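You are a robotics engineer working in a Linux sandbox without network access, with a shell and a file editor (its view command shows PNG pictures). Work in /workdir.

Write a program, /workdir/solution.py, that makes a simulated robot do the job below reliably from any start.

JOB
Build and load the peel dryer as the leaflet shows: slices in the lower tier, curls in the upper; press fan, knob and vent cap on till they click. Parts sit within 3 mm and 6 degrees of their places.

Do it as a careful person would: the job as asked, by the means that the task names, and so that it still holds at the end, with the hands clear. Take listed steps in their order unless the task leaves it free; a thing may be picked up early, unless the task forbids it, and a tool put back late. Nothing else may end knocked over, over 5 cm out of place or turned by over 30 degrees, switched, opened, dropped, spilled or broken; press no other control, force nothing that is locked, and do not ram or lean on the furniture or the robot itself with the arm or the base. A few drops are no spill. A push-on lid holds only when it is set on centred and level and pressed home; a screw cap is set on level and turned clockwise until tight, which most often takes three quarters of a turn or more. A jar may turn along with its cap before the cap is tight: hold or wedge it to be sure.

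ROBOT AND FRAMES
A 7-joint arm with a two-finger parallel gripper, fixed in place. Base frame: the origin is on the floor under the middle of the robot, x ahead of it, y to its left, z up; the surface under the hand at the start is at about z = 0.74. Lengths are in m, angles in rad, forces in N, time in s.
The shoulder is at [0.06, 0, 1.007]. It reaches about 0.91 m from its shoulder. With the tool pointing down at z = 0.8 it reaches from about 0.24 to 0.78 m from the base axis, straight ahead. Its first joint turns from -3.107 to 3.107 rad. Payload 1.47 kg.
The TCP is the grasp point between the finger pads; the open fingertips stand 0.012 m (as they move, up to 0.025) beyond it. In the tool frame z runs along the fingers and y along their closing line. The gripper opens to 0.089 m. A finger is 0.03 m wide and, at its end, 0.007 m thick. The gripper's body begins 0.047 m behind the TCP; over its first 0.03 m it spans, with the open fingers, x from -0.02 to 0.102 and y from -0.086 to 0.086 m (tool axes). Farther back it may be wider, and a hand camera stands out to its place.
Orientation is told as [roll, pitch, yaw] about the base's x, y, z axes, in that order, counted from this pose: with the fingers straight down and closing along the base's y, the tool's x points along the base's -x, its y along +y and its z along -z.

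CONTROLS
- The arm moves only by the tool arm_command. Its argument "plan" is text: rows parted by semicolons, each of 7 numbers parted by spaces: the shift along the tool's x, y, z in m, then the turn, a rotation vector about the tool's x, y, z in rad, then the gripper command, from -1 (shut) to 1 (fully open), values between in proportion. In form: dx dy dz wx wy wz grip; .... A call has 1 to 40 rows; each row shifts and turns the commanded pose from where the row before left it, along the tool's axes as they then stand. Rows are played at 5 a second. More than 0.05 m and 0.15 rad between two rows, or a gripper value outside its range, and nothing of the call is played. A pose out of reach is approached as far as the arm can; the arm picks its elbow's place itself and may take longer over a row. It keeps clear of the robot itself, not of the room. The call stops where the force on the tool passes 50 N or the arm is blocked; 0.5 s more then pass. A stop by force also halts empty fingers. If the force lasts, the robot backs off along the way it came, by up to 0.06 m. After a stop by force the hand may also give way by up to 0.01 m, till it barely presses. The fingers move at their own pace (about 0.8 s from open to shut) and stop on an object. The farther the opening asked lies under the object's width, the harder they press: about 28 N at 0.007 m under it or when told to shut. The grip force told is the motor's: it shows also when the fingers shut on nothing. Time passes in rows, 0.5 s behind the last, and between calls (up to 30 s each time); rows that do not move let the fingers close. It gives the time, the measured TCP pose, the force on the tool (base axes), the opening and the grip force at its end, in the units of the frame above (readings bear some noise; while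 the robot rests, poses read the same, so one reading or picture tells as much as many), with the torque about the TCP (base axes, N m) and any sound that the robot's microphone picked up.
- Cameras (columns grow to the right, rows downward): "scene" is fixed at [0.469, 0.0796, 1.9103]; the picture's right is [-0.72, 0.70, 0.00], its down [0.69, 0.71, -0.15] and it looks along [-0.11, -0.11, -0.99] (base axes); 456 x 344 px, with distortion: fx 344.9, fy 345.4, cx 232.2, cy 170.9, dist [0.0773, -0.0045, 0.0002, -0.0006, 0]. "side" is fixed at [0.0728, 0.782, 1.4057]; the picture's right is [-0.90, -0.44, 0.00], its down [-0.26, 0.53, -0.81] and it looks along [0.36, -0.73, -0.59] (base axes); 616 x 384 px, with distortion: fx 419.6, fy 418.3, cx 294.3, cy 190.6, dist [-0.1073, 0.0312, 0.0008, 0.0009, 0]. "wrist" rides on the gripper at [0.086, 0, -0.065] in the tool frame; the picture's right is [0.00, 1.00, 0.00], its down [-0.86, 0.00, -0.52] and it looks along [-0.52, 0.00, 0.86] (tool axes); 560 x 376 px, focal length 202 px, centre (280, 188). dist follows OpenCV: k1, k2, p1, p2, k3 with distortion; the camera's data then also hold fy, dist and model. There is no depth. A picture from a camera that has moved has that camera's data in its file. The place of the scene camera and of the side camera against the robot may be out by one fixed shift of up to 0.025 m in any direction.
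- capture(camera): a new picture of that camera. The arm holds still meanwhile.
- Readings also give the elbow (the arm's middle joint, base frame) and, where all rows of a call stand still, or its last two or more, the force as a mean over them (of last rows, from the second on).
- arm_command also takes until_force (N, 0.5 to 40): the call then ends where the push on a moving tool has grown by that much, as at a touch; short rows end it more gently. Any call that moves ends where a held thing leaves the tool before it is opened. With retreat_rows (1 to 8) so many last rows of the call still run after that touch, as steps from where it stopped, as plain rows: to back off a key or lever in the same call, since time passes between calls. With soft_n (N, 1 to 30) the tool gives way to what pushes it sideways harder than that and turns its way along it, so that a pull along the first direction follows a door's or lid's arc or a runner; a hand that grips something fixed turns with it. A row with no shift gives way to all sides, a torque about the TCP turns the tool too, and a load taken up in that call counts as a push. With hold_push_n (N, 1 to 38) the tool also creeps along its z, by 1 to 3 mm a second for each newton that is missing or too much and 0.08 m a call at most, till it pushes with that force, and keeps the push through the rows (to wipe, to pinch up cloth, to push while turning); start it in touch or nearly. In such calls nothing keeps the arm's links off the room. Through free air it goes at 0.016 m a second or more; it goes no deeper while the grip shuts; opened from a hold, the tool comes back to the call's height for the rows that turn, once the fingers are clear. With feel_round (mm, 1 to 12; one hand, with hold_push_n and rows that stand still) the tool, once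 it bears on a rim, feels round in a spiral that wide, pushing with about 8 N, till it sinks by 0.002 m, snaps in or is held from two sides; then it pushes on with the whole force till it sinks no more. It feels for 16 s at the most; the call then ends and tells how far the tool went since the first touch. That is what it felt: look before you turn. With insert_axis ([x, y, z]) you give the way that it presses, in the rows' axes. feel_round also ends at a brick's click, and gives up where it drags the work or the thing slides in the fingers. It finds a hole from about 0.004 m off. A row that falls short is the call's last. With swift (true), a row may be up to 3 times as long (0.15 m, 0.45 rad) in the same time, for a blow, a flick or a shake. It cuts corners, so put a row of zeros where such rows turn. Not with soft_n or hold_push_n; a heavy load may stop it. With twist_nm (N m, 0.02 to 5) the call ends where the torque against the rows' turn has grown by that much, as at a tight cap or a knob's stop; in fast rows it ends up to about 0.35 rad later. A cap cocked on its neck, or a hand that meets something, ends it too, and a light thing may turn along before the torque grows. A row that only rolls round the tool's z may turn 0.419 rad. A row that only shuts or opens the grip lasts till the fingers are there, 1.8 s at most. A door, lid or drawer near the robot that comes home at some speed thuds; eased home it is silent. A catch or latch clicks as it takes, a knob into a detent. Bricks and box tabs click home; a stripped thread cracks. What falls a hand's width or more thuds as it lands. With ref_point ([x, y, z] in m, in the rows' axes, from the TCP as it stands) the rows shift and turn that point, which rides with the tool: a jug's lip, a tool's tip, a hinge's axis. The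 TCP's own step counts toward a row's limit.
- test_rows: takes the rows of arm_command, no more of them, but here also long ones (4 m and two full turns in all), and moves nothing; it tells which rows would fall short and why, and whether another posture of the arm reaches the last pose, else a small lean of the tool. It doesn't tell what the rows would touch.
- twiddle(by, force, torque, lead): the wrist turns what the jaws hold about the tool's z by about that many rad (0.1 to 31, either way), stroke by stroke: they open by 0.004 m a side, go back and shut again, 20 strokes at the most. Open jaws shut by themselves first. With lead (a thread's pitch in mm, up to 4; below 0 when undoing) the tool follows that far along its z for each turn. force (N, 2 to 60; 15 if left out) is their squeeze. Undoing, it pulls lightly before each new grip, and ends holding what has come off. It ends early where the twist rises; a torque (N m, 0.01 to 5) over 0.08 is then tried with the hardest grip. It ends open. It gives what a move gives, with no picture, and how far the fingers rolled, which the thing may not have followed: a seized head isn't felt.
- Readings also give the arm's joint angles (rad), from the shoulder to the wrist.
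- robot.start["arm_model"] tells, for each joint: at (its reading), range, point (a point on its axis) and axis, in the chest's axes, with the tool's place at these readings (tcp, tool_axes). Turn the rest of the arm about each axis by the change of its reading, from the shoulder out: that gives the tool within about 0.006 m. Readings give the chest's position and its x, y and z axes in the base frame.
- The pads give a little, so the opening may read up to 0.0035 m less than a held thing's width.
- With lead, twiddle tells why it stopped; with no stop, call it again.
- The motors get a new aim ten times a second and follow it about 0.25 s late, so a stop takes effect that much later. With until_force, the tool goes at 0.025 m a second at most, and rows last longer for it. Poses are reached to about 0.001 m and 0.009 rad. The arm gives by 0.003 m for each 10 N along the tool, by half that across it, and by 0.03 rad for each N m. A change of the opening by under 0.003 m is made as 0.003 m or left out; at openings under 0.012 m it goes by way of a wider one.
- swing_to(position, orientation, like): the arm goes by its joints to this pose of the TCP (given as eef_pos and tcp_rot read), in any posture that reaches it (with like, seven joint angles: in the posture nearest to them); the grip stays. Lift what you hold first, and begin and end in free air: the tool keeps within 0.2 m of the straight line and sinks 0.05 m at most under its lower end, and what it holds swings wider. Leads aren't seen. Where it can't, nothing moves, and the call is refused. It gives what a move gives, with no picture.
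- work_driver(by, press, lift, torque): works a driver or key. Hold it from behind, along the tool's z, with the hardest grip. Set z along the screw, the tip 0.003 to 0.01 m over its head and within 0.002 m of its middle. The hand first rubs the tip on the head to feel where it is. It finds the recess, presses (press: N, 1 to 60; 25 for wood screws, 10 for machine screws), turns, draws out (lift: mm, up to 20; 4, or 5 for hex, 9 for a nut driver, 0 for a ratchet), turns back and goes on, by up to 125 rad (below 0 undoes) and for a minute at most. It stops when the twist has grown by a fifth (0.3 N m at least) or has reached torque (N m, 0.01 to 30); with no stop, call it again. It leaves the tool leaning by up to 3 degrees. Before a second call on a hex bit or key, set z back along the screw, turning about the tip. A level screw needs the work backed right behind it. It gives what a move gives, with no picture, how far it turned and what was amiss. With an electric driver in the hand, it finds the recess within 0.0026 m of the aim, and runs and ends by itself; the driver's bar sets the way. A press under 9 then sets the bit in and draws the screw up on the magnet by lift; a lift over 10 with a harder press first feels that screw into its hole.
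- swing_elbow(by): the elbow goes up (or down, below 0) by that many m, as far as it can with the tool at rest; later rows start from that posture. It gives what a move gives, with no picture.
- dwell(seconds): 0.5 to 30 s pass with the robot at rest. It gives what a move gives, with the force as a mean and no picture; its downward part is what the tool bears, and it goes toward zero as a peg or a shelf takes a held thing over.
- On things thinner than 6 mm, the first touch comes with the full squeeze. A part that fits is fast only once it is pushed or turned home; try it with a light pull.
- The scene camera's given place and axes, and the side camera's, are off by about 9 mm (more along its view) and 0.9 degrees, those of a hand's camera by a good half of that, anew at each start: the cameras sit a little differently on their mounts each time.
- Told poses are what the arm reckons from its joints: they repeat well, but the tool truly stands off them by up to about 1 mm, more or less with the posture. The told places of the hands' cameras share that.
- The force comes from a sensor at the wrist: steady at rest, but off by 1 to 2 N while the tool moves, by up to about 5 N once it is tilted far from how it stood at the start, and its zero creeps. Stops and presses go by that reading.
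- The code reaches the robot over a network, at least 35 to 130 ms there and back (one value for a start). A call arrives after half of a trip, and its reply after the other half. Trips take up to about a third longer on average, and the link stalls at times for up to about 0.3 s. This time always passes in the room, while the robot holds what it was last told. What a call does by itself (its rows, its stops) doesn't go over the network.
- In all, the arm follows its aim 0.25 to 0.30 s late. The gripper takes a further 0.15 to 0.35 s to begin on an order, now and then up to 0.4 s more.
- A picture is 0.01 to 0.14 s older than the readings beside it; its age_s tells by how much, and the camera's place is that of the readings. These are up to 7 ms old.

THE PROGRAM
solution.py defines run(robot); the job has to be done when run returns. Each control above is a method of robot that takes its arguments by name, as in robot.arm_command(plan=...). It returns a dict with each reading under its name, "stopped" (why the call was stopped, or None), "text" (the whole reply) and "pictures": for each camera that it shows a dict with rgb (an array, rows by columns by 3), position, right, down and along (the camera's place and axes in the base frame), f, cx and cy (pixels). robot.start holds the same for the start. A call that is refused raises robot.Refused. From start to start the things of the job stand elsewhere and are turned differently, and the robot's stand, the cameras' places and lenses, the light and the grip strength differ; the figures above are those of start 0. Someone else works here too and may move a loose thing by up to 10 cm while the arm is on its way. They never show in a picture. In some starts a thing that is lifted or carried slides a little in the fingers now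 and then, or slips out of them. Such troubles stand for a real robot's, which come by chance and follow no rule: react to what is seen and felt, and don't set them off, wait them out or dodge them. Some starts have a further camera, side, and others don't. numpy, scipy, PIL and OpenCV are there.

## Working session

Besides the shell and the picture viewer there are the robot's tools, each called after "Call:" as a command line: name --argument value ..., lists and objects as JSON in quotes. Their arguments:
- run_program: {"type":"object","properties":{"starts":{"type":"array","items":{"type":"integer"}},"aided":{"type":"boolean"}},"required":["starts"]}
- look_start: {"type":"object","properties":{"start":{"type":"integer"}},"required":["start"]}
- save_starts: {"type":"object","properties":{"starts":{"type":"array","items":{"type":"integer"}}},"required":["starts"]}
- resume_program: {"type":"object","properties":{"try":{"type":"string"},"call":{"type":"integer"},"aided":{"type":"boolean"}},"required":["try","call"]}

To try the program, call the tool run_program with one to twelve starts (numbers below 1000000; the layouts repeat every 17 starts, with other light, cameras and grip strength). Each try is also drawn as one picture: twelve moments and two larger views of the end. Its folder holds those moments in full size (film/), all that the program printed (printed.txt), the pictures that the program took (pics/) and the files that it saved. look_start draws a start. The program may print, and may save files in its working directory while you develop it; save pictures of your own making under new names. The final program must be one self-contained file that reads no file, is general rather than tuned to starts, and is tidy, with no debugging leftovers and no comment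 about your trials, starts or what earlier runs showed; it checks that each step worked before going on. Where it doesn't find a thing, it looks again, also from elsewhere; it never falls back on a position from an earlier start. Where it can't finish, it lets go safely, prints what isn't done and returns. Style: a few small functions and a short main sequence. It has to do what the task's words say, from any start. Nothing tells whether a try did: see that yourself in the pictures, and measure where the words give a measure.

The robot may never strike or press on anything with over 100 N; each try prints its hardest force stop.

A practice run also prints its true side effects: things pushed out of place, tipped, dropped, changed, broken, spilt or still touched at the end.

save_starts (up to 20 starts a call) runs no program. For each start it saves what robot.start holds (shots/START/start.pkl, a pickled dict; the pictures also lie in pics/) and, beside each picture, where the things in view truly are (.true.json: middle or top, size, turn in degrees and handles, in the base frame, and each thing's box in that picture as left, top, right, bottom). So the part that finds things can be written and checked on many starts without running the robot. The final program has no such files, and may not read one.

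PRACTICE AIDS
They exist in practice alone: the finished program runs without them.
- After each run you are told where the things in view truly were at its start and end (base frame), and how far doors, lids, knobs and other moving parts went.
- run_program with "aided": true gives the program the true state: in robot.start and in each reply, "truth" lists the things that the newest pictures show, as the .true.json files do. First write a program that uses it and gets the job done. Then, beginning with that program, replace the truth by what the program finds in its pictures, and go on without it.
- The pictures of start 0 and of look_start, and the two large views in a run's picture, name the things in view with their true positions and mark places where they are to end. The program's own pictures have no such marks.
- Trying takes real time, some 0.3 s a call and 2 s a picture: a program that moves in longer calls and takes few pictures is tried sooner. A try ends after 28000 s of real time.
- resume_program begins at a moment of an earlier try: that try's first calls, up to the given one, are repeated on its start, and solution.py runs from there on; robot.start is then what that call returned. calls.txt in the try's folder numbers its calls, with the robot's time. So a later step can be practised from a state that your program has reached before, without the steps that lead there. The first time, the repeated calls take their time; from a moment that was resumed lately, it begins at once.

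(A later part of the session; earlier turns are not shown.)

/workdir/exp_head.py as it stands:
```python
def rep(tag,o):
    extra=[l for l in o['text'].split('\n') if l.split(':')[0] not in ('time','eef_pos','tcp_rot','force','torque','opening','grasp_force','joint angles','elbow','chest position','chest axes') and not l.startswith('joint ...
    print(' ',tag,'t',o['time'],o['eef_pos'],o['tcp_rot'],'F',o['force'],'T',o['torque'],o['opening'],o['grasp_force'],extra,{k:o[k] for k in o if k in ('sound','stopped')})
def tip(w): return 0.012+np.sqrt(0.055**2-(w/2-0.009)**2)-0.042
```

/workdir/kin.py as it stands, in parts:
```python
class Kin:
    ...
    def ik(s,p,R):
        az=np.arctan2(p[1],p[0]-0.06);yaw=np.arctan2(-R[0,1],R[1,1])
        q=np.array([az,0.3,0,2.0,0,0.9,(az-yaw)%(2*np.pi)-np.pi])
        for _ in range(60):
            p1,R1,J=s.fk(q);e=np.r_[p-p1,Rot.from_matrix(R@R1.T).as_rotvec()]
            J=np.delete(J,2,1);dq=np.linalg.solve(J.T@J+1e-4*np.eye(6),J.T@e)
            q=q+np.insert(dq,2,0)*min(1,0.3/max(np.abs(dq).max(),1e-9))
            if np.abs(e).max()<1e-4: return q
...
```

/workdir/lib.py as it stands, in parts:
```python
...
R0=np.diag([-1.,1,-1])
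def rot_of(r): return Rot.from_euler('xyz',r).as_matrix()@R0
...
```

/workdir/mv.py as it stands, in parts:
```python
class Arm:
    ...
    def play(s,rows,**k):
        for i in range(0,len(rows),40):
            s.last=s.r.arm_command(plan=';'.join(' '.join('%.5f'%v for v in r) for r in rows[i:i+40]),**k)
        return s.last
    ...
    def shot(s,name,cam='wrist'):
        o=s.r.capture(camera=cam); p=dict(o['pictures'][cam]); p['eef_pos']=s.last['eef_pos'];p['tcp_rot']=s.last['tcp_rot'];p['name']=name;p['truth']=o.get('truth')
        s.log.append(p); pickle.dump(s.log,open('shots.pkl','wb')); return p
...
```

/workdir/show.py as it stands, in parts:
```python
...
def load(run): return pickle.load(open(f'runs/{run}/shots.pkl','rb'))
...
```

View /workdir/v/a.png

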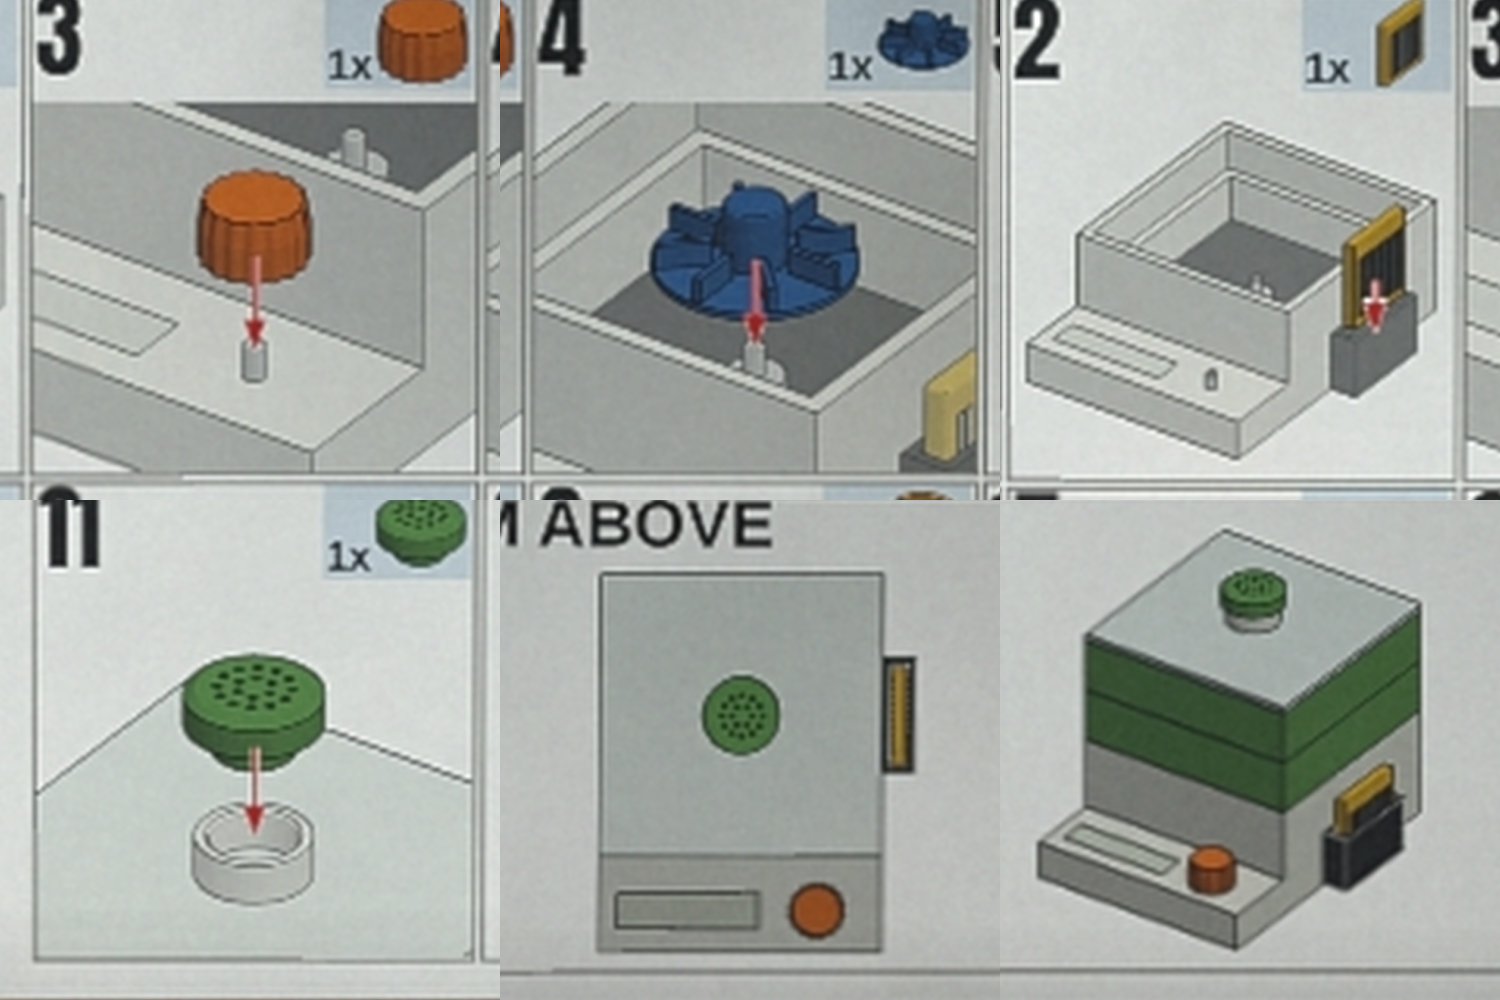

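```bash
cd /workdir && cat > e1.py <<'E'
def run(robot):
    a=Arm(robot);a.g=-1
    rep('start',robot.start)
    o=a.play([np.r_[np.zeros(6),a.g]]*3);rep('shut',o)
    o=a.play([np.r_[0,0,0.01,0,0,0,a.g]]*3);rep('down',o)
    o=a.play([np.r_[0,0,0.001,0,0,0,a.g]]*20,until_force=3);rep('touch',o)
    for f in (8,12,16,20,25,30,34):
        o=a.play([np.r_[np.zeros(6),a.g]]*8,hold_push_n=f);rep(f,o)
    o=a.play([np.r_[0,0,-0.005,0,0,0,a.g]]*4);rep('up',o)
    o=a.play([np.r_[0,0,0.001,0,0,0,a.g]]*20,until_force=3);rep('touch',o)
    a.shot('x')
E
cat lib.py mv.py kin.py exp_head.py e1.py > solution.py
cat > last.sh <<'E'
d=$(ls -d runs/* | tail -1); cut -c1-${1:-330} $d/printed.txt
E
```

```text
(no output)
```

Call:
resume_program --try "005_start0" --call 44

```text
start 0: the program ran to its end; ended at 87 s after 13 calls; force stops 0; side effects: none; picture: runs/007_start0/film.png
truly, at the start (base frame, m): peel dryer base middle [0.44, -0.029, 0.776], turned -88.0 degrees; air filter middle [0.568, -0.431, 0.775], turned -90.0 degrees; fan guard middle [0.351, 0.175, 0.756], turned -94.0 degrees; drying tier middle [0.362, 0.344, 0.768], turned -94.0 degrees; mandarin slice middle [0.363, -0.186, 0.759], turned -90.0 degrees; mandarin slice middle [0.363, -0.266, 0.759], turned -90.0 degrees; mandarin slice middle [0.363, -0.346, 0.759], turned -90.0 degrees; mandarin slice middle [0.363, -0.426, 0.759], turned -90.0 degrees; drying tier middle [0.521, 0.164, 0.768], turned -94.0 degrees; peel curl middle [0.425, -0.196, 0.759], turned -1.0 degrees; peel curl middle [0.296, -0.288, 0.759], turned 116.0 degrees; peel curl middle [0.497, -0.335, 0.759], turned -44.0 degrees; peel curl middle [0.432, -0.415, 0.759], turned -52.0 degrees; dryer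 lid middle [0.53, 0.376, 0.759], turned 8.0 degrees; fan middle [0.676, -0.332, 0.75], turned 19.0 degrees; vent cap middle [0.736, -0.41, 0.75], turned 69.0 degrees
truly, at the end (base frame, m): peel dryer base middle [0.44, -0.029, 0.776], turned -88.0 degrees; air filter middle [0.466, -0.099, 0.802], turned -89.0 degrees; fan guard middle [0.351, 0.175, 0.756], turned -94.0 degrees; drying tier middle [0.362, 0.344, 0.768], turned -94.0 degrees; mandarin slice middle [0.363, -0.186, 0.759], turned -90.0 degrees; mandarin slice middle [0.363, -0.266, 0.759], turned -90.0 degrees; mandarin slice middle [0.363, -0.346, 0.759], turned -90.0 degrees; mandarin slice middle [0.363, -0.426, 0.759], turned -90.0 degrees; drying tier middle [0.521, 0.164, 0.768], turned -94.0 degrees; peel curl middle [0.425, -0.196, 0.759], turned -1.0 degrees; peel curl middle [0.296, -0.288, 0.759], turned 116.0 degrees; peel curl middle [0.497, -0.335, 0.759], turned -44.0 degrees; peel curl middle [0.432, -0.415, 0.759], turned -52.0 degrees; dryer lid middle [0.53, 0.376, 0.759], turned 8.0 degrees; fan middle [0.676, -0.332, 0.75], turned 19.0 degrees; vent cap middle [0.736, -0.41, 0.75], turned 69.0 degrees
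-0.03, 0.0] 0.0397 0.0 [] {'stopped': None}
  shut t 62.9 [0.3675, -0.061, 0.8461] [0.0, 0.0, -3.116] F [-0.2, 0.2, -0.3] T [-0.02, -0.03, 0.0] 0.0 22.8 ['mean force: [-0.25, 0.26, -0.31]'] {'stopped': None}
  down t 64.2 [0.3671, -0.0607, 0.8159] [0.0, -0.002, -3.116] F [-0.5, 0.1, -0.1] T [-0.01, -0.07, 0.01] 0.0 22.9 [] {'stopped': None}
  touch t 66.7 [0.3677, -0.0612, 0.8087] [0.0, 0.0, -3.114] F [-0.2, 0.1, 0.5] T [-0.01, -0.05, 0.0] 0.0 22.6 ["stopped in row 9: the force on the tool changed by as much as was asked; the commanded pose now lies on the row's line, as far along as the tool got"] {'stopped': "stopped in row 9: the force on the tool changed by as much as was asked; the commanded pose now lies on the row's line, as far along as the tool got"}
  8 t 69.0 [0.3679, -0.0612, 0.8086] [0.0, -0.002, -3.116] F [-3.6, 0.9, 8.2] T [-0.02, 0.04, 0.0] 0.0 21.9 ['mean force: [-3.35, 0.73, 7.94]'] {'stopped': None}
  12 t 71.3 [0.3679, -0.0612, 0.8085] [0.0, -0.002, -3.114] F [-4.5, 1.0, 10.9] T [0.0, 0.11, 0.0] 0.0 22.3 ['mean force: [-4.96, 1.04, 11.67]'] {'stopped': None}
  16 t 73.5 [0.3679, -0.0613, 0.8085] [0.0, -0.002, -3.114] F [-6.7, 1.4, 16.0] T [0.01, 0.16, 0.01] 0.0 21.8 ['mean force: [-6.73, 1.42, 15.87]'] {'stopped': None}
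  20 t 75.8 [0.3679, -0.0613, 0.8084] [0.0, -0.003, -3.114] F [-8.0, 1.8, 18.7] T [0.01, 0.19, 0.01] 0.0 21.6 ['mean force: [-8.33, 1.78, 19.63]'] {'stopped': None}
  25 t 78.1 [0.368, -0.0613, 0.8083] [-0.002, -0.003, -3.114] F [-9.9, 2.1, 23.5] T [0.05, 0.28, 0.01] 0.0 22.3 ['mean force: [-10.34, 2.2, 24.68]'] {'stopped': None}
  30 t 80.4 [0.3677, -0.0615, 0.8075] [0.0, -0.003, -3.116] F [-12.2, 2.6, 28.9] T [0.04, 0.32, 0.0] 0.0 22.3 ['mean force: [-12.58, 2.67, 29.16]', 'heard: snap'] {'stopped': None}
  34 t 82.7 [0.3678, -0.0615, 0.8074] [-0.002, -0.003, -3.116] F [-14.4, 3.0, 34.0] T [0.07, 0.36, -0.01] 0.0 22.8 ['mean force: [-14.3, 3.18, 33.72]'] {'stopped': None}
  up t 84.2 [0.3674, -0.0614, 0.8137] [0.0, 0.0, -3.116] F [-0.2, 0.2, -0.2] T [-0.03, -0.02, -0.01] 0.0 22.8 [] {'stopped': None}
  touch t 86.5 [0.368, -0.0615, 0.8075] [0.0, 0.0, -3.114] F [-0.5, 0.2, 0.4] T [-0.04, -0.07, 0.0] 0.0 21.9 ["stopped in row 9: the force on the tool changed by as much as was asked; the commanded pose now lies on the row's line, as far along as the tool got"] {'stopped': "stopped in row 9: the force on the tool changed by as much as was asked; the commanded pose now lies on the row's line, as far along as the tool got"}
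```

```bash
cd /workdir && sh last.sh 260
```

```text
  start t 61.1 [0.3676, -0.061, 0.8464] [0.0, 0.0, -3.114] F [-0.1, 0.1, -0.2] T [-0.02, -0.03, 0.0] 0.0397 0.0 [] {'stopped': None}
  shut t 62.9 [0.3675, -0.061, 0.8461] [0.0, 0.0, -3.116] F [-0.2, 0.2, -0.3] T [-0.02, -0.03, 0.0] 0.0 22.8 ['mean force: [-0.25, 0.26, -0.31]'] {'stopped': None}
  down t 64.2 [0.3671, -0.0607, 0.8159] [0.0, -0.002, -3.116] F [-0.5, 0.1, -0.1] T [-0.01, -0.07, 0.01] 0.0 22.9 [] {'stopped': None}
  touch t 66.7 [0.3677, -0.0612, 0.8087] [0.0, 0.0, -3.114] F [-0.2, 0.1, 0.5] T [-0.01, -0.05, 0.0] 0.0 22.6 ["stopped in row 9: the force on the tool changed by as much as was asked; the commanded pose now lies on the row's line, as far along as the tool got
  8 t 69.0 [0.3679, -0.0612, 0.8086] [0.0, -0.002, -3.116] F [-3.6, 0.9, 8.2] T [-0.02, 0.04, 0.0] 0.0 21.9 ['mean force: [-3.35, 0.73, 7.94]'] {'stopped': None}
  12 t 71.3 [0.3679, -0.0612, 0.8085] [0.0, -0.002, -3.114] F [-4.5, 1.0, 10.9] T [0.0, 0.11, 0.0] 0.0 22.3 ['mean force: [-4.96, 1.04, 11.67]'] {'stopped': None}
  16 t 73.5 [0.3679, -0.0613, 0.8085] [0.0, -0.002, -3.114] F [-6.7, 1.4, 16.0] T [0.01, 0.16, 0.01] 0.0 21.8 ['mean force: [-6.73, 1.42, 15.87]'] {'stopped': None}
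  20 t 75.8 [0.3679, -0.0613, 0.8084] [0.0, -0.003, -3.114] F [-8.0, 1.8, 18.7] T [0.01, 0.19, 0.01] 0.0 21.6 ['mean force: [-8.33, 1.78, 19.63]'] {'stopped': None}
  25 t 78.1 [0.368, -0.0613, 0.8083] [-0.002, -0.003, -3.114] F [-9.9, 2.1, 23.5] T [0.05, 0.28, 0.01] 0.0 22.3 ['mean force: [-10.34, 2.2, 24.68]'] {'stopped': None}
  30 t 80.4 [0.3677, -0.0615, 0.8075] [0.0, -0.003, -3.116] F [-12.2, 2.6, 28.9] T [0.04, 0.32, 0.0] 0.0 22.3 ['mean force: [-12.58, 2.67, 29.16]', 'heard: snap'] {'stopped': None}
  34 t 82.7 [0.3678, -0.0615, 0.8074] [-0.002, -0.003, -3.116] F [-14.4, 3.0, 34.0] T [0.07, 0.36, -0.01] 0.0 22.8 ['mean force: [-14.3, 3.18, 33.72]'] {'stopped': None}
  up t 84.2 [0.3674, -0.0614, 0.8137] [0.0, 0.0, -3.116] F [-0.2, 0.2, -0.2] T [-0.03, -0.02, -0.01] 0.0 22.8 [] {'stopped': None}
  touch t 86.5 [0.368, -0.0615, 0.8075] [0.0, 0.0, -3.114] F [-0.5, 0.2, 0.4] T [-0.04, -0.07, 0.0] 0.0 21.9 ["stopped in row 9: the force on the tool changed by as much as was asked; the commanded pose now lies on the row's line, as far along as the tool got"
```

```bash
cd /workdir
cat >> exp_head.py <<'E'
def settle(a,p,R=None):
    R=a.R if R is None else R
    for k in range(4):
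        e=np.array(p)-a.last['eef_pos']; w=Rot.from_matrix(rot_of(a.last['tcp_rot']).T@R).as_rotvec()
        if k and np.abs(e).max()<0.00015 and np.abs(w).max()<0.002: break
        n=int(np.ceil(np.linalg.norm(e)/0.01+1e-9))
        a.play([np.r_[R.T@e/n,w/n,a.g]]*n+[np.r_[np.zeros(6),a.g]])
    return k
def touch(a,d,f=3,step=0.001,**k):
    return a.play([np.r_[a.R.T@[0,0,-step],0,0,0,a.g]]*int(round(d/step)),until_force=f,**k)
E
cat > e1.py <<'E'
def run(robot):
    a=Arm(robot);a.g=-1
    c=np.array([0.3678,-0.061,0.8075])
    for o in ((0,0),(1,0),(1.5,0),(2,0),(2.5,0),(-1,0),(-1.5,0),(-2,0),(-2.5,0),(0,1),(0,1.5),(0,2),(0,-1),(0,-1.5),(0,-2)):
        k=settle(a,c+[o[0]/1000,o[1]/1000,0]);p=np.array(a.last['eef_pos'])
        r=touch(a,0.014,4);print(o,k,np.round((p-c)*1000,1),np.round((r['eef_pos']-c)*1000,1),r['force'])
        a.play([np.r_[0,0,-(c[2]-r['eef_pos'][2]),0,0,0,a.g]])
    settle(a,c+[0.003,0.001,0]);rep('touch',touch(a,0.014,3))
    rep('feel',a.play([np.r_[np.zeros(6),a.g]]*4,hold_push_n=10,feel_round=5))
E
cat lib.py mv.py kin.py exp_head.py e1.py > solution.py
```

```text
(no output)
```

Call:
resume_program --try "005_start0" --call 37

```text
start 0: the program ran to its end; ended at 168 s after 96 calls; force stops 0; side effects: dryer knob is still touched; picture: runs/008_start0/film.png
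truly, at the start (base frame, m): peel dryer base middle [0.44, -0.029, 0.776], turned -88.0 degrees; air filter middle [0.568, -0.431, 0.775], turned -90.0 degrees; fan guard middle [0.351, 0.175, 0.756], turned -94.0 degrees; drying tier middle [0.362, 0.344, 0.768], turned -94.0 degrees; mandarin slice middle [0.363, -0.186, 0.759], turned -90.0 degrees; mandarin slice middle [0.363, -0.266, 0.759], turned -90.0 degrees; mandarin slice middle [0.363, -0.346, 0.759], turned -90.0 degrees; mandarin slice middle [0.363, -0.426, 0.759], turned -90.0 degrees; drying tier middle [0.521, 0.164, 0.768], turned -94.0 degrees; peel curl middle [0.425, -0.196, 0.759], turned -1.0 degrees; peel curl middle [0.296, -0.288, 0.759], turned 116.0 degrees; peel curl middle [0.497, -0.335, 0.759], turned -44.0 degrees; peel curl middle [0.432, -0.415, 0.759], turned -52.0 degrees; dryer lid middle [0.53, 0.376, 0.759], turned 8.0 degrees; fan middle [0.676, -0.332, 0.75], turned 19.0 degrees; vent cap middle [0.736, -0.41, 0.75], turned 69.0 degrees
truly, at the end (base frame, m): peel dryer base middle [0.439, -0.029, 0.776], turned -89.0 degrees; air filter middle [0.465, -0.099, 0.802], turned -89.0 degrees; fan guard middle [0.351, 0.175, 0.756], turned -94.0 degrees; drying tier middle [0.362, 0.344, 0.768], turned -94.0 degrees; mandarin slice middle [0.363, -0.186, 0.759], turned -90.0 degrees; mandarin slice middle [0.363, -0.266, 0.759], turned -90.0 degrees; mandarin slice middle [0.363, -0.346, 0.759], turned -90.0 degrees; mandarin slice middle [0.363, -0.426, 0.759], turned -90.0 degrees; drying tier middle [0.521, 0.164, 0.768], turned -94.0 degrees; peel curl middle [0.425, -0.196, 0.759], turned -1.0 degrees; peel curl middle [0.296, -0.288, 0.759], turned 116.0 degrees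; peel curl middle [0.497, -0.335, 0.759], turned -44.0 degrees; peel curl middle [0.432, -0.415, 0.759], turned -52.0 degrees; dryer lid middle [0.53, 0.376, 0.759], turned 8.0 degrees; fan middle [0.676, -0.332, 0.75], turned 19.0 degrees; vent cap middle [0.736, -0.41, 0.75], turned 69.0 degrees
(0, 0) 3 [ 0.1 -0.9  0.4] [ 0.1 -0.8 -4.3] [-0.1, 0.1, -0.1]
(1, 0) 3 [ 0.9  0.4 -0.5] [ 1.   0.2 -4. ] [-0.3, -0.1, 0.1]
(1.5, 0) 3 [ 1.7 -0.4 -0.7] [ 1.9 -0.5 -3.3] [-0.2, -0.1, -0.1]
(2, 0) 3 [ 1.8 -0.3  0.2] [ 1.5 -0.4 -3.6] [-0.3, 0.2, -0.1]
(2.5, 0) 3 [ 2.3 -1.1 -0.9] [ 2.7 -0.7 -2.9] [0.0, 0.2, 0.8]
(-1, 0) 3 [-1.1 -0.3  0.1] [-0.4  0.  -8.5] [1.2, -0.3, -0.7]
(-1.5, 0) 3 [-1.5 -0.4  0.6] [ -0.7  -0.2 -11.3] [1.1, 0.3, 0.6]
(-2, 0) 3 [-1.5 -0.5  0. ] [ -1.2  -0.1 -11.3] [-0.1, 0.2, -0.1]
(-2.5, 0) 3 [-2.3 -0.1  0.1] [-1.9  0.2 -4.4] [1.0, -1.0, 0.7]
(0, 1) 3 [-0.6  1.1  0.5] [-0.8  0.7 -4.5] [-0.1, 0.2, -0.1]
(0, 1.5) 3 [-0.4  1.2 -0.1] [-0.4  1.2 -3.7] [-0.5, -0.2, 0.1]
(0, 2) 3 [-0.4  2.1  0.5] [-0.2  2.  -3.2] [-0.4, -0.2, 0.2]
(0, -1) 3 [-0.2 -0.9 -0.2] [-0.1 -0.7 -3.5] [-0.3, -0.1, -0.2]
(0, -1.5) 3 [-0.2 -1.2 -0.4] [-0.3 -1.  -3.7] [-0.5, 0.1, 0.1]
(0, -2) 3 [-0.2 -1.2  0.6] [-0.2 -1.1 -3.7] [-0.2, 0.2, 0.1]
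  touch t 160.2 [0.3714, -0.06, 0.8045] [-0.009, -0.004, -3.117] F [-0.4, 0.0, 0.2] T [0.0, -0.06, 0.0] 0.0275 27.6 ["stopped in row 5: the force on the tool changed by as much as was asked; the commanded pose now lies on the row's line, as far along as the tool got"] {'stopped': "stopped in row 5: the force on the tool changed by as much as was asked; the commanded pose now lies on the row's line, as far along as the tool got"}
  feel t 167.5 [0.3687, -0.0605, 0.799] [-0.003, 0.014, -3.117] F [-0.7, 0.2, 0.0] T [-0.01, -0.09, 0.0] 0.0275 27.3 ['mean force: [0.29, 0.82, 7.16]', 'the tool went since the first touch: [-0.0034, -0.0005, -0.0056]', 'stopped in row 4: it sank and bears again, or is held from two sides; the commanded pose is now the measured one'] {'stopped': 'stopped in row 4: it sank and bears again, or is held from two sides; the commanded pose is now the measured one'}
```

```bash
cd /workdir && sh last.sh 560
```

```text
(0, 0) 3 [ 0.1 -0.9  0.4] [ 0.1 -0.8 -4.3] [-0.1, 0.1, -0.1]
(1, 0) 3 [ 0.9  0.4 -0.5] [ 1.   0.2 -4. ] [-0.3, -0.1, 0.1]
(1.5, 0) 3 [ 1.7 -0.4 -0.7] [ 1.9 -0.5 -3.3] [-0.2, -0.1, -0.1]
(2, 0) 3 [ 1.8 -0.3  0.2] [ 1.5 -0.4 -3.6] [-0.3, 0.2, -0.1]
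(2.5, 0) 3 [ 2.3 -1.1 -0.9] [ 2.7 -0.7 -2.9] [0.0, 0.2, 0.8]
(-1, 0) 3 [-1.1 -0.3  0.1] [-0.4  0.  -8.5] [1.2, -0.3, -0.7]
(-1.5, 0) 3 [-1.5 -0.4  0.6] [ -0.7  -0.2 -11.3] [1.1, 0.3, 0.6]
(-2, 0) 3 [-1.5 -0.5  0. ] [ -1.2  -0.1 -11.3] [-0.1, 0.2, -0.1]
(-2.5, 0) 3 [-2.3 -0.1  0.1] [-1.9  0.2 -4.4] [1.0, -1.0, 0.7]
(0, 1) 3 [-0.6  1.1  0.5] [-0.8  0.7 -4.5] [-0.1, 0.2, -0.1]
(0, 1.5) 3 [-0.4  1.2 -0.1] [-0.4  1.2 -3.7] [-0.5, -0.2, 0.1]
(0, 2) 3 [-0.4  2.1  0.5] [-0.2  2.  -3.2] [-0.4, -0.2, 0.2]
(0, -1) 3 [-0.2 -0.9 -0.2] [-0.1 -0.7 -3.5] [-0.3, -0.1, -0.2]
(0, -1.5) 3 [-0.2 -1.2 -0.4] [-0.3 -1.  -3.7] [-0.5, 0.1, 0.1]
(0, -2) 3 [-0.2 -1.2  0.6] [-0.2 -1.1 -3.7] [-0.2, 0.2, 0.1]
  touch t 160.2 [0.3714, -0.06, 0.8045] [-0.009, -0.004, -3.117] F [-0.4, 0.0, 0.2] T [0.0, -0.06, 0.0] 0.0275 27.6 ["stopped in row 5: the force on the tool changed by as much as was asked; the commanded pose now lies on the row's line, as far along as the tool got"] {'stopped': "stopped in row 5: the force on the tool changed by as much as was asked; the commanded pose now lies on the row's line, as far along as the tool got"}
  feel t 167.5 [0.3687, -0.0605, 0.799] [-0.003, 0.014, -3.117] F [-0.7, 0.2, 0.0] T [-0.01, -0.09, 0.0] 0.0275 27.3 ['mean force: [0.29, 0.82, 7.16]', 'the tool went since the first touch: [-0.0034, -0.0005, -0.0056]', 'stopped in row 4: it sank and bears again, or is held from two sides; the commanded pose is now the measured one'] {'stopped': 'stopped in row 4: it sank and bears again, or is held from two sides; the commanded pose is now the measured one'}
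```

```bash
cd /workdir && cat > e1.py <<'E'
def run(robot):
    a=Arm(robot);a.g=-1;K=Kin(pickle.load(open('/workdir/shots/0/start.pkl','rb'))) if 0 else None
    c=np.array([0.3678,-0.061,0.85])
    def go(d,n=1,still=0,**k):
        p=c+np.array(d)/1000;e=p-a.p;a.p=p
        r=a.play([np.r_[a.R.T@e/n,0,0,0,a.g]]*n+[np.r_[np.zeros(6),a.g]]*still,**k)
        print(d,n,still,k,'err',np.round((r['eef_pos']-p)*1000,1),np.round(Rot.from_matrix(a.R.T@rot_of(r['tcp_rot'])).as_rotvec()*1000),r['joint angles'])
    go((0,0,0),4);go((0,0,0));go((0,0,0),1,5);go((0,0,0),1,10)
    for x in (0.3,0.6,0.9,1.2,1.5,1.2,0.9,0.6,0.3,0): go((x,0,0))
    for x in (0.3,0.6,0.9,1.2,1.5,1.2,0.9,0.6,0.3,0): go((0,x,0))
    for x in (5,0,-5,0): go((x,0,0),1)
    for x in (5,0,-5,0): go((0,x,0),1)
    for x in (5,0,-5,0): go((0,x,0),5)
    for x in (-2,-4,-6,-8,-10): go((0,0,x),2)
    for x in (0,-10,0,-10): go((0,0,x),10,until_force=5)
E
cat lib.py mv.py kin.py exp_head.py e1.py > solution.py
```

```text
(no output)
```

Call:
resume_program --try "005_start0" --call 37

```text
start 0: the program ran to its end; ended at 98 s after 45 calls; force stops 0; side effects: dryer knob is still touched; picture: runs/009_start0/film.png
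truly, at the start (base frame, m): peel dryer base middle [0.44, -0.029, 0.776], turned -88.0 degrees; air filter middle [0.568, -0.431, 0.775], turned -90.0 degrees; fan guard middle [0.351, 0.175, 0.756], turned -94.0 degrees; drying tier middle [0.362, 0.344, 0.768], turned -94.0 degrees; mandarin slice middle [0.363, -0.186, 0.759], turned -90.0 degrees; mandarin slice middle [0.363, -0.266, 0.759], turned -90.0 degrees; mandarin slice middle [0.363, -0.346, 0.759], turned -90.0 degrees; mandarin slice middle [0.363, -0.426, 0.759], turned -90.0 degrees; drying tier middle [0.521, 0.164, 0.768], turned -94.0 degrees; peel curl middle [0.425, -0.196, 0.759], turned -1.0 degrees; peel curl middle [0.296, -0.288, 0.759], turned 116.0 degrees; peel curl middle [0.497, -0.335, 0.759], turned -44.0 degrees; peel curl middle [0.432, -0.415, 0.759], turned -52.0 degrees; dryer lid middle [0.53, 0.376, 0.759], turned 8.0 degrees; fan middle [0.676, -0.332, 0.75], turned 19.0 degrees; vent cap middle [0.736, -0.41, 0.75], turned 69.0 degrees
truly, at the end (base frame, m): peel dryer base middle [0.44, -0.029, 0.776], turned -88.0 degrees; air filter middle [0.466, -0.099, 0.803], turned -89.0 degrees; fan guard middle [0.351, 0.175, 0.756], turned -94.0 degrees; drying tier middle [0.362, 0.344, 0.768], turned -94.0 degrees; mandarin slice middle [0.363, -0.186, 0.759], turned -90.0 degrees; mandarin slice middle [0.363, -0.266, 0.759], turned -90.0 degrees; mandarin slice middle [0.363, -0.346, 0.759], turned -90.0 degrees; mandarin slice middle [0.363, -0.426, 0.759], turned -90.0 degrees; drying tier middle [0.521, 0.164, 0.768], turned -94.0 degrees; peel curl middle [0.425, -0.196, 0.759], turned -1.0 degrees; peel curl middle [0.296, -0.288, 0.759], turned 116.0 degrees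; peel curl middle [0.497, -0.335, 0.759], turned -44.0 degrees; peel curl middle [0.432, -0.415, 0.759], turned -52.0 degrees; dryer lid middle [0.53, 0.376, 0.759], turned 8.0 degrees; fan middle [0.676, -0.332, 0.75], turned 19.0 degrees; vent cap middle [0.736, -0.41, 0.75], turned 69.0 degrees
 -0.01, 2.751, -0.005, 0.731, -0.216]
(0, 0.3, 0) 1 0 {} err [0.1 0.4 0.3] [0. 0. 0.] [-0.183, -0.34, -0.01, 2.751, -0.005, 0.731, -0.216]
(0, 0, 0) 1 0 {} err [-0.8 -0.2  0.4] [ 0. -0.  2.] [-0.185, -0.342, -0.012, 2.754, -0.005, 0.731, -0.22]
(5, 0, 0) 1 0 {} err [ 0.1 -0.3  0.5] [0. 0. 0.] [-0.183, -0.321, -0.01, 2.735, -0.005, 0.728, -0.216]
(0, 0, 0) 1 0 {} err [-0.3 -0.6  0. ] [ 0. -0.  2.] [-0.185, -0.34, -0.012, 2.752, -0.005, 0.731, -0.22]
(-5, 0, 0) 1 0 {} err [ 0.  -0.3  0.1] [0. 2. 2.] [-0.187, -0.358, -0.014, 2.766, -0.007, 0.733, -0.222]
(0, 0, 0) 1 0 {} err [-0.5  0.1  0.3] [0. 0. 0.] [-0.183, -0.34, -0.012, 2.752, -0.007, 0.731, -0.218]
(0, 5, 0) 1 0 {} err [-0.1  0.  -0.2] [0. 0. 0.] [-0.176, -0.342, -0.003, 2.754, -0.002, 0.73, -0.206]
(0, 0, 0) 1 0 {} err [0.  0.1 0. ] [ 0. -0.  2.] [-0.183, -0.339, -0.012, 2.752, -0.005, 0.73, -0.218]
(0, -5, 0) 1 0 {} err [-0.1 -0.5 -0.1] [ 0. -0.  2.] [-0.19, -0.335, -0.023, 2.749, -0.01, 0.728, -0.23]
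(0, 0, 0) 1 0 {} err [-0.3  0.1  0.1] [ 0. -0.  2.] [-0.183, -0.34, -0.012, 2.752, -0.007, 0.731, -0.218]
(0, 5, 0) 5 0 {} err [-0.4 -0.2  0.7] [0. 0. 0.] [-0.176, -0.346, -0.005, 2.754, -0.002, 0.733, -0.208]
(0, 0, 0) 5 0 {} err [-0.5 -0.2  0.6] [ 0. -0.  2.] [-0.183, -0.342, -0.014, 2.752, -0.007, 0.733, -0.218]
(0, -5, 0) 5 0 {} err [0.1 0.3 0.5] [ 0. -0.  2.] [-0.19, -0.337, -0.023, 2.749, -0.01, 0.731, -0.23]
(0, 0, 0) 5 0 {} err [-0.4  0.1  0.2] [0. 0. 0.] [-0.183, -0.34, -0.014, 2.752, -0.007, 0.731, -0.218]
(0, 0, -2) 2 0 {} err [ 0.  -0.2  0.1] [0. 0. 0.] [-0.183, -0.333, -0.014, 2.754, -0.007, 0.723, -0.218]
(0, 0, -4) 2 0 {} err [ 0.2 -0.3 -0.1] [0. 0. 0.] [-0.183, -0.326, -0.014, 2.756, -0.007, 0.714, -0.218]
(0, 0, -6) 2 0 {} err [-0.3  0.2 -0.3] [0. 0. 0.] [-0.183, -0.321, -0.014, 2.759, -0.007, 0.705, -0.218]
(0, 0, -8) 2 0 {} err [-0.3  0.   0.5] [0. 0. 0.] [-0.183, -0.318, -0.014, 2.761, -0.007, 0.702, -0.218]
(0, 0, -10) 2 0 {} err [0.3 0.  0.3] [0. 0. 0.] [-0.182, -0.311, -0.014, 2.763, -0.007, 0.691, -0.218]
(0, 0, 0) 10 0 {'until_force': 5} err [-0.3  0.1  0.6] [0. 0. 0.] [-0.182, -0.34, -0.014, 2.751, -0.007, 0.733, -0.218]
(0, 0, -10) 10 0 {'until_force': 5} err [0.  0.1 0.7] [0. 0. 0.] [-0.182, -0.312, -0.014, 2.763, -0.007, 0.693, -0.216]
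(0, 0, 0) 10 0 {'until_force': 5} err [-0.2 -0.1  0. ] [0. 0. 0.] [-0.182, -0.339, -0.016, 2.752, -0.007, 0.73, -0.218]
(0, 0, -10) 10 0 {'until_force': 5} err [-0.1  0.1  0.6] [0. 0. 0.] [-0.182, -0.311, -0.016, 2.763, -0.007, 0.691, -0.218]
```

```bash
cd /workdir && sh last.sh 200 | head -25; python - <<'E'
import pickle
for i in (0,1,2,5):
    s=pickle.load(open(f'shots/{i}/start.pkl','rb'));print(s['eef_pos'],s['tcp_rot'],s['joint angles'],s['chest position'])
E
```

```text
(0, 0, 0) 4 0 {} err [-0.8  0.   0.9] [0. 0. 0.] [-0.185, -0.344, -0.012, 2.752, -0.005, 0.733, -0.22]
(0, 0, 0) 1 0 {} err [-0.7 -0.1  0.7] [0. 0. 0.] [-0.185, -0.342, -0.012, 2.752, -0.005, 0.733, -0.22]
(0, 0, 0) 1 5 {} err [-0.6 -0.1  0.8] [0. 0. 0.] [-0.185, -0.342, -0.012, 2.752, -0.005, 0.733, -0.22]
(0, 0, 0) 1 10 {} err [-0.6 -0.1  0.8] [0. 0. 0.] [-0.185, -0.342, -0.012, 2.752, -0.005, 0.733, -0.22]
(0.3, 0, 0) 1 0 {} err [-0.9 -0.1  0.8] [0. 0. 0.] [-0.185, -0.342, -0.012, 2.752, -0.005, 0.733, -0.22]
(0.6, 0, 0) 1 0 {} err [0.1 0.  0.8] [0. 0. 0.] [-0.185, -0.337, -0.012, 2.747, -0.005, 0.731, -0.218]
(0.9, 0, 0) 1 0 {} err [-0.4  0.   0.7] [0. 0. 0.] [-0.185, -0.337, -0.012, 2.749, -0.005, 0.731, -0.218]
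(1.2, 0, 0) 1 0 {} err [-0.6  0.   0.7] [0. 0. 0.] [-0.185, -0.337, -0.012, 2.749, -0.005, 0.731, -0.218]
(1.5, 0, 0) 1 0 {} err [-0.9  0.   0.7] [0. 0. 0.] [-0.185, -0.337, -0.012, 2.749, -0.005, 0.731, -0.218]
(1.2, 0, 0) 1 0 {} err [-0.6  0.   0.7] [0. 0. 0.] [-0.185, -0.337, -0.012, 2.749, -0.005, 0.731, -0.218]
(0.9, 0, 0) 1 0 {} err [-0.3  0.   0.7] [0. 0. 0.] [-0.185, -0.337, -0.012, 2.749, -0.005, 0.731, -0.218]
(0.6, 0, 0) 1 0 {} err [0.  0.  0.7] [0. 0. 0.] [-0.185, -0.337, -0.012, 2.749, -0.005, 0.731, -0.218]
(0.3, 0, 0) 1 0 {} err [0.3 0.  0.7] [0. 0. 0.] [-0.185, -0.337, -0.012, 2.749, -0.005, 0.731, -0.218]
(0, 0, 0) 1 0 {} err [-0.9  0.   0.3] [ 0. -0.  2.] [-0.185, -0.342, -0.012, 2.754, -0.005, 0.733, -0.22]
(0, 0.3, 0) 1 0 {} err [-0.6 -0.3  0.5] [0. 0. 0.] [-0.185, -0.342, -0.012, 2.752, -0.005, 0.733, -0.22]
(0, 0.6, 0) 1 0 {} err [0.2 0.1 0.7] [0. 0. 0.] [-0.183, -0.34, -0.01, 2.751, -0.005, 0.731, -0.216]
(0, 0.9, 0) 1 0 {} err [ 0.1 -0.3  0.6] [0. 0. 0.] [-0.183, -0.34, -0.01, 2.751, -0.005, 0.731, -0.216]
(0, 1.2, 0) 1 0 {} err [ 0.1 -0.6  0.6] [0. 0. 0.] [-0.183, -0.34, -0.01, 2.751, -0.005, 0.731, -0.216]
(0, 1.5, 0) 1 0 {} err [-0.7 -0.1  0.3] [0. 0. 0.] [-0.183, -0.344, -0.009, 2.754, -0.005, 0.733, -0.215]
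(0, 1.2, 0) 1 0 {} err [-0.6  0.1  0.4] [0. 0. 0.] [-0.183, -0.344, -0.01, 2.754, -0.005, 0.733, -0.216]
(0, 0.9, 0) 1 0 {} err [ 0.2 -0.3  0.4] [ 0. -0.  2.] [-0.183, -0.34, -0.01, 2.751, -0.005, 0.731, -0.216]
(0, 0.6, 0) 1 0 {} err [0.1 0.1 0.3] [0. 0. 0.] [-0.183, -0.34, -0.01, 2.751, -0.005, 0.731, -0.216]
(0, 0.3, 0) 1 0 {} err [0.1 0.4 0.3] [0. 0. 0.] [-0.183, -0.34, -0.01, 2.751, -0.005, 0.731, -0.216]
(0, 0, 0) 1 0 {} err [-0.8 -0.2  0.4] [ 0. -0.  2.] [-0.185, -0.342, -0.012, 2.754, -0.005, 0.731, -0.22]
(5, 0, 0) 1 0 {} err [ 0.1 -0.3  0.5] [0. 0. 0.] [-0.183, -0.321, -0.01, 2.735, -0.005, 0.728, -0.216]
[0.3819, -0.36, 1.0241] [0.0, 0.0, 0.0] [-0.806, 0.016, -0.035, 1.859, 0.0, 1.267, 2.3] [0.0001, -0.0001, 1.0068]
[0.384, 0.0036, 1.1031] [0.002, -0.002, -0.002] [1.307, -0.894, -0.75, 2.082, -0.574, 1.761, -2.485] [-0.0001, 0.0, 1.007]
[0.4055, -0.3476, 1.0474] [0.0, 0.0, 0.0] [-1.021, 0.037, 0.237, 1.77, -0.009, 1.337, 2.36] [-0.0, 0.0001, 1.007]
[0.4919, 0.0221, 1.0285] [0.0, 0.0, 0.0] [1.553, -0.634, -1.182, 1.995, -0.586, 1.443, -2.602] [-0.0003, -0.0, 1.0069]
```

```bash
cd /workdir
cat > e1.py <<'E'
def run(robot):
    a=Arm(robot);a.g=-1
    rep('s',robot.start)
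    c=np.array([0.4635,-0.0204,0.854])
    def go(d,n=1,still=0,**k):
        p=c+np.array(d)/1000;e=p-a.p;a.p=p
        return a.play([np.r_[a.R.T@e/n,0,0,0,a.g]]*n+[np.r_[np.zeros(6),a.g]]*still,**k)
    for x,y in [(0,0),(-0.5,0),(-1,0),(-1.5,0),(-2,0),(0.5,0),(1,0),(0,0.5),(0,1),(0,1.5),(0,-0.5),(0,-1),(0,-1.5),(0,0)]:
        go((x,y,3),3);r=go((x,y,-1.5),5,3)
        print(x,y,np.round((r['eef_pos']-c)*1000,1),r['mean force'],r['torque'],r['tcp_rot'])
        go((x,y,3),2)
    a.shot('x')
E
cat lib.py mv.py kin.py exp_head.py e1.py > solution.py
```

```text
(no output)
```

Call:
resume_program --try "005_start0" --call 107

```text
start 0: the program ran to its end; ended at 215 s after 43 calls; force stops 0; side effects: dryer tray1 is still touched; picture: runs/010_start0/film.png
truly, at the start (base frame, m): peel dryer base middle [0.44, -0.029, 0.776], turned -88.0 degrees; air filter middle [0.568, -0.431, 0.775], turned -90.0 degrees; fan guard middle [0.351, 0.175, 0.756], turned -94.0 degrees; drying tier middle [0.362, 0.344, 0.768], turned -94.0 degrees; mandarin slice middle [0.363, -0.186, 0.759], turned -90.0 degrees; mandarin slice middle [0.363, -0.266, 0.759], turned -90.0 degrees; mandarin slice middle [0.363, -0.346, 0.759], turned -90.0 degrees; mandarin slice middle [0.363, -0.426, 0.759], turned -90.0 degrees; drying tier middle [0.521, 0.164, 0.768], turned -94.0 degrees; peel curl middle [0.425, -0.196, 0.759], turned -1.0 degrees; peel curl middle [0.296, -0.288, 0.759], turned 116.0 degrees; peel curl middle [0.497, -0.335, 0.759], turned -44.0 degrees; peel curl middle [0.432, -0.415, 0.759], turned -52.0 degrees; dryer lid middle [0.53, 0.376, 0.759], turned 8.0 degrees; fan middle [0.676, -0.332, 0.75], turned 19.0 degrees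; vent cap middle [0.736, -0.41, 0.75], turned 69.0 degrees
truly, at the end (base frame, m): peel dryer base middle [0.44, -0.029, 0.776], turned -88.0 degrees; air filter middle [0.466, -0.099, 0.802], turned -89.0 degrees; fan guard middle [0.465, -0.021, 0.796], turned -88.0 degrees; drying tier middle [0.362, 0.344, 0.768], turned -94.0 degrees; mandarin slice middle [0.363, -0.186, 0.759], turned -90.0 degrees; mandarin slice middle [0.363, -0.266, 0.759], turned -90.0 degrees; mandarin slice middle [0.363, -0.346, 0.759], turned -90.0 degrees; mandarin slice middle [0.363, -0.426, 0.759], turned -90.0 degrees; drying tier middle [0.463, -0.021, 0.834], turned -88.0 degrees; peel curl middle [0.425, -0.196, 0.759], turned -1.0 degrees; peel curl middle [0.296, -0.288, 0.759], turned 116.0 degrees; peel curl middle [0.497, -0.335, 0.759], turned -44.0 degrees; peel curl middle [0.432, -0.415, 0.759], turned -52.0 degrees; dryer lid middle [0.53, 0.376, 0.759], turned 8.0 degrees; fan middle [0.464, -0.021, 0.776], turned 51.0 degrees; vent cap middle [0.736, -0.41, 0.75], turned 69.0 degrees
  s t 149.4 [0.464, -0.0201, 0.8747] [-0.002, 0.001, -3.115] F [-0.2, -0.1, -1.1] T [0.02, -0.04, 0.0] 0.016 28.4 ['taken'] {'stopped': None}
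0 0 [-0.1 -0.5 -1.6] [-0.38, 0.08, -0.94] [0.0, -0.07, 0.0] [-0.002, 0.001, -3.115]
-0.5 0 [-0.4 -0.6 -1.5] [-0.44, -0.02, -1.08] [0.01, -0.07, 0.0] [0.0, 0.001, -3.115]
-1 0 [-1.5 -0.2 -1.2] [-0.1, 0.11, 0.97] [-0.11, 0.03, 0.02] [0.0, -0.002, -3.116]
-1.5 0 [-2.4 -0.1 -1.4] [-0.41, 0.04, 0.29] [-0.02, -0.03, 0.01] [0.0, 0.0, -3.115]
-2 0 [-2.5 -0.3 -1.7] [-0.42, -0.04, 0.57] [0.12, 0.06, 0.01] [0.0, -0.002, -3.115]
0.5 0 [-0.2 -0.3 -2.6] [-0.27, -0.18, -0.99] [0.04, -0.08, 0.0] [-0.002, 0.002, -3.115]
1 0 [ 0.2 -0.3 -2.6] [-0.48, -0.14, -1.06] [0.0, -0.07, 0.0] [-0.002, 0.002, -3.115]
0 0.5 [-0.7  0.4 -2.8] [-0.47, 0.05, -1.0] [0.03, -0.09, 0.0] [-0.002, 0.002, -3.115]
0 1 [-0.7  0.5 -2.2] [-0.36, -0.14, -0.9] [0.07, -0.08, 0.0] [-0.002, 0.002, -3.115]
0 1.5 [ 0.1  1.3 -1.6] [-0.98, -0.5, 2.81] [0.23, -0.09, 0.02] [-0.009, 0.003, -3.116]
0 -0.5 [-0.5 -0.8 -2.7] [-0.39, -0.09, -0.88] [0.03, -0.07, -0.01] [0.0, 0.002, -3.115]
0 -1 [-0.4 -1.1 -3.1] [-0.4, 0.01, -1.06] [0.02, -0.08, 0.0] [-0.002, 0.002, -3.115]
0 -1.5 [ 0.2 -1.9 -1.5] [-0.41, 1.2, 3.06] [-0.19, -0.06, 0.0] [0.005, 0.003, -3.116]
0 0 [-0.4 -0.9 -3.2] [-0.37, -0.01, -0.9] [0.01, -0.07, 0.0] [-0.002, 0.002, -3.115]
```

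```bash
cd /workdir
cat > t.py <<'E'
from lib import *
exec(open('kin.py').read().split('def swing')[0])
import json,glob
def Rz(a): return Rot.from_euler('z',a).as_matrix()
def Ry(a): return Rot.from_euler('y',a).as_matrix()
for i in range(17):
    s=pickle.load(open(f'shots/{i}/start.pkl','rb'));K=Kin(s)
    if i==0: print(K.m['range'],K.m['point'])
    T={}
    for f in glob.glob(f'shots/{i}/pics/*.true.json'):
        for t in json.load(open(f))['things']: T[t['name']]=t
    def ok(p,R):
        q=K.ik(np.array(p),R)
        return q is not None and (q>K.m['range'][:,0]+0.03).all() and (q<K.m['range'][:,1]-0.03).all() and q[3]>0.55
    def lean(c,yaw,z):
        for t in (0,5,-5,10,-10,15,-15,20,-20,25,-25,30,-30,35,-35):
            R=Rz(yaw)@Ry(np.radians(t))@R0
            if ok([c[0],c[1],z],R) and ok([c[0],c[1],z+0.05],R): return t
    f=T['air filter'];y=np.radians(f['yaw']);b=T['peel dryer base']
    out=[f"{i} base {b['centre'][:2]} {b['yaw']} filter {f['centre'][:2]} r={np.hypot(f['centre'][0]-.06,f['centre'][1]):.2f} yaw {f['yaw']} tilt {f['tilt']} edge",lean(f['centre'],y,0.812),lean(f['centre'],y+np.pi,0.812),'face',lean(f['centre'],y+np.pi/2,0.815),lean(f['centre'],y-np.pi/2,0.815)]
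    for n in ('fan','vent cap','dryer lid'):
        if n in T:
            c=T[n]['centre'];out+=[n,round(np.hypot(c[0]-.06,c[1]),2),lean(c,np.arctan2(c[1],c[0]-.06)+np.pi,0.78)]
    print(*out)
E
python t.py
```

```text
[[-3.05433  3.05433]
 [-2.02458  2.05949]
 [-3.05433  3.05433]
 [-0.05236  3.15905]
 [-3.05433  3.05433]
 [-1.65806  3.10669]
 [-3.05433  3.05433]] [[ 0.06    0.      0.    ]
 [ 0.06    0.      0.    ]
 [ 0.0631 -0.0032  0.293 ]
 [ 0.0981 -0.0424  0.2922]
 [ 0.3313 -0.3033  0.2638]
 [ 0.3313 -0.3033  0.2638]
 [ 0.382  -0.36    0.1668]]
0 base [0.44, -0.029] -88.0 filter [0.568, -0.431] r=0.67 yaw -90.0 tilt 0 edge 0 0 face 0 0 fan 0.7 0 vent cap 0.79 20 dryer lid 0.6 0
1 base [0.403, 0.353] -45.0 filter [0.742, 0.132] r=0.69 yaw -45.0 tilt 0 edge 0 0 face 0 0 fan 0.61 0 vent cap 0.67 0 dryer lid 0.68 0
2 base [0.53, 0.006] -92.0 filter [0.618, -0.381] r=0.68 yaw -90.0 tilt 0 edge 0 0 face 0 0 fan 0.52 0 vent cap 0.77 15 dryer lid 0.7 0
3 base [0.422, 0.018] -89.0 filter [0.568, -0.381] r=0.64 yaw -90.0 tilt 0 edge 0 0 face 0 0 fan 0.71 0 vent cap 0.56 0 dryer lid 0.67 0
4 base [0.391, 0.279] 128.0 filter [0.774, 0.094] r=0.72 yaw -45.0 tilt 0 edge -5 5 face -5 5 fan 0.63 0 vent cap 0.67 0 dryer lid 0.64 0
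5 base [0.372, 0.326] -44.0 filter [0.742, 0.132] r=0.69 yaw -45.0 tilt 0 edge 0 0 face 0 0 fan 0.81 25 vent cap 0.71 0 dryer lid 0.71 0
6 base [0.485, -0.035] -90.0 filter [0.555, -0.427] r=0.65 yaw -89.0 tilt 0 edge 0 0 face 0 0 fan 0.7 0 vent cap 0.52 0 dryer lid 0.58 0
7 base [0.428, 0.373] -40.0 filter [0.749, 0.122] r=0.70 yaw -42.0 tilt 0 edge 0 0 face 0 0 fan 0.59 0 vent cap 0.71 0 dryer lid 0.75 10
8 base [0.531, 0.344] -36.0 filter [0.883, 0.132] r=0.83 yaw -45.0 tilt 0 edge None None face None None fan 0.7 0 vent cap 0.78 15 dryer lid 0.71 0
9 base [0.525, 0.06] -90.0 filter [0.569, -0.325] r=0.60 yaw -89.0 tilt 0 edge 0 0 face 0 0 fan 0.55 0 vent cap 0.56 0 dryer lid 0.69 0
10 base [0.487, -0.045] -89.0 filter [0.568, -0.431] r=0.67 yaw -90.0 tilt 0 edge 0 0 face 0 0 fan 0.75 10 vent cap 0.58 0 dryer lid 0.59 0
11 base [0.428, -0.028] -88.0 filter [0.518, -0.431] r=0.63 yaw -90.0 tilt 0 edge 0 0 face 0 0 fan 0.51 0 vent cap 0.69 0 dryer lid 0.59 0
12 base [0.466, -0.092] -89.0 filter [0.568, -0.481] r=0.70 yaw -90.0 tilt 0 edge 0 0 face 0 0 fan 0.54 0 vent cap 0.73 5 dryer lid 0.56 0
13 base [0.474, 0.353] -45.0 filter [0.812, 0.132] r=0.76 yaw -45.0 tilt 0 edge -25 25 face -15 15 fan 0.66 0 vent cap 0.66 0 dryer lid 0.7 0
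14 base [0.394, 0.419] -49.0 filter [0.742, 0.203] r=0.71 yaw -45.0 tilt 0 edge 0 0 face 0 0 fan 0.68 0 vent cap 0.61 0 dryer lid 0.79 20
15 base [0.513, -0.091] -91.0 filter [0.56, -0.491] r=0.70 yaw -91.0 tilt 0 edge 0 0 face 0 0 fan 0.56 0 vent cap 0.77 15 dryer lid 0.62 0
16 base [0.474, -0.081] -95.0 filter [0.568, -0.481] r=0.70 yaw -90.0 tilt 0 edge 0 0 face 0 0 fan 0.61 0 vent cap 0.81 25 dryer lid 0.61 0
```

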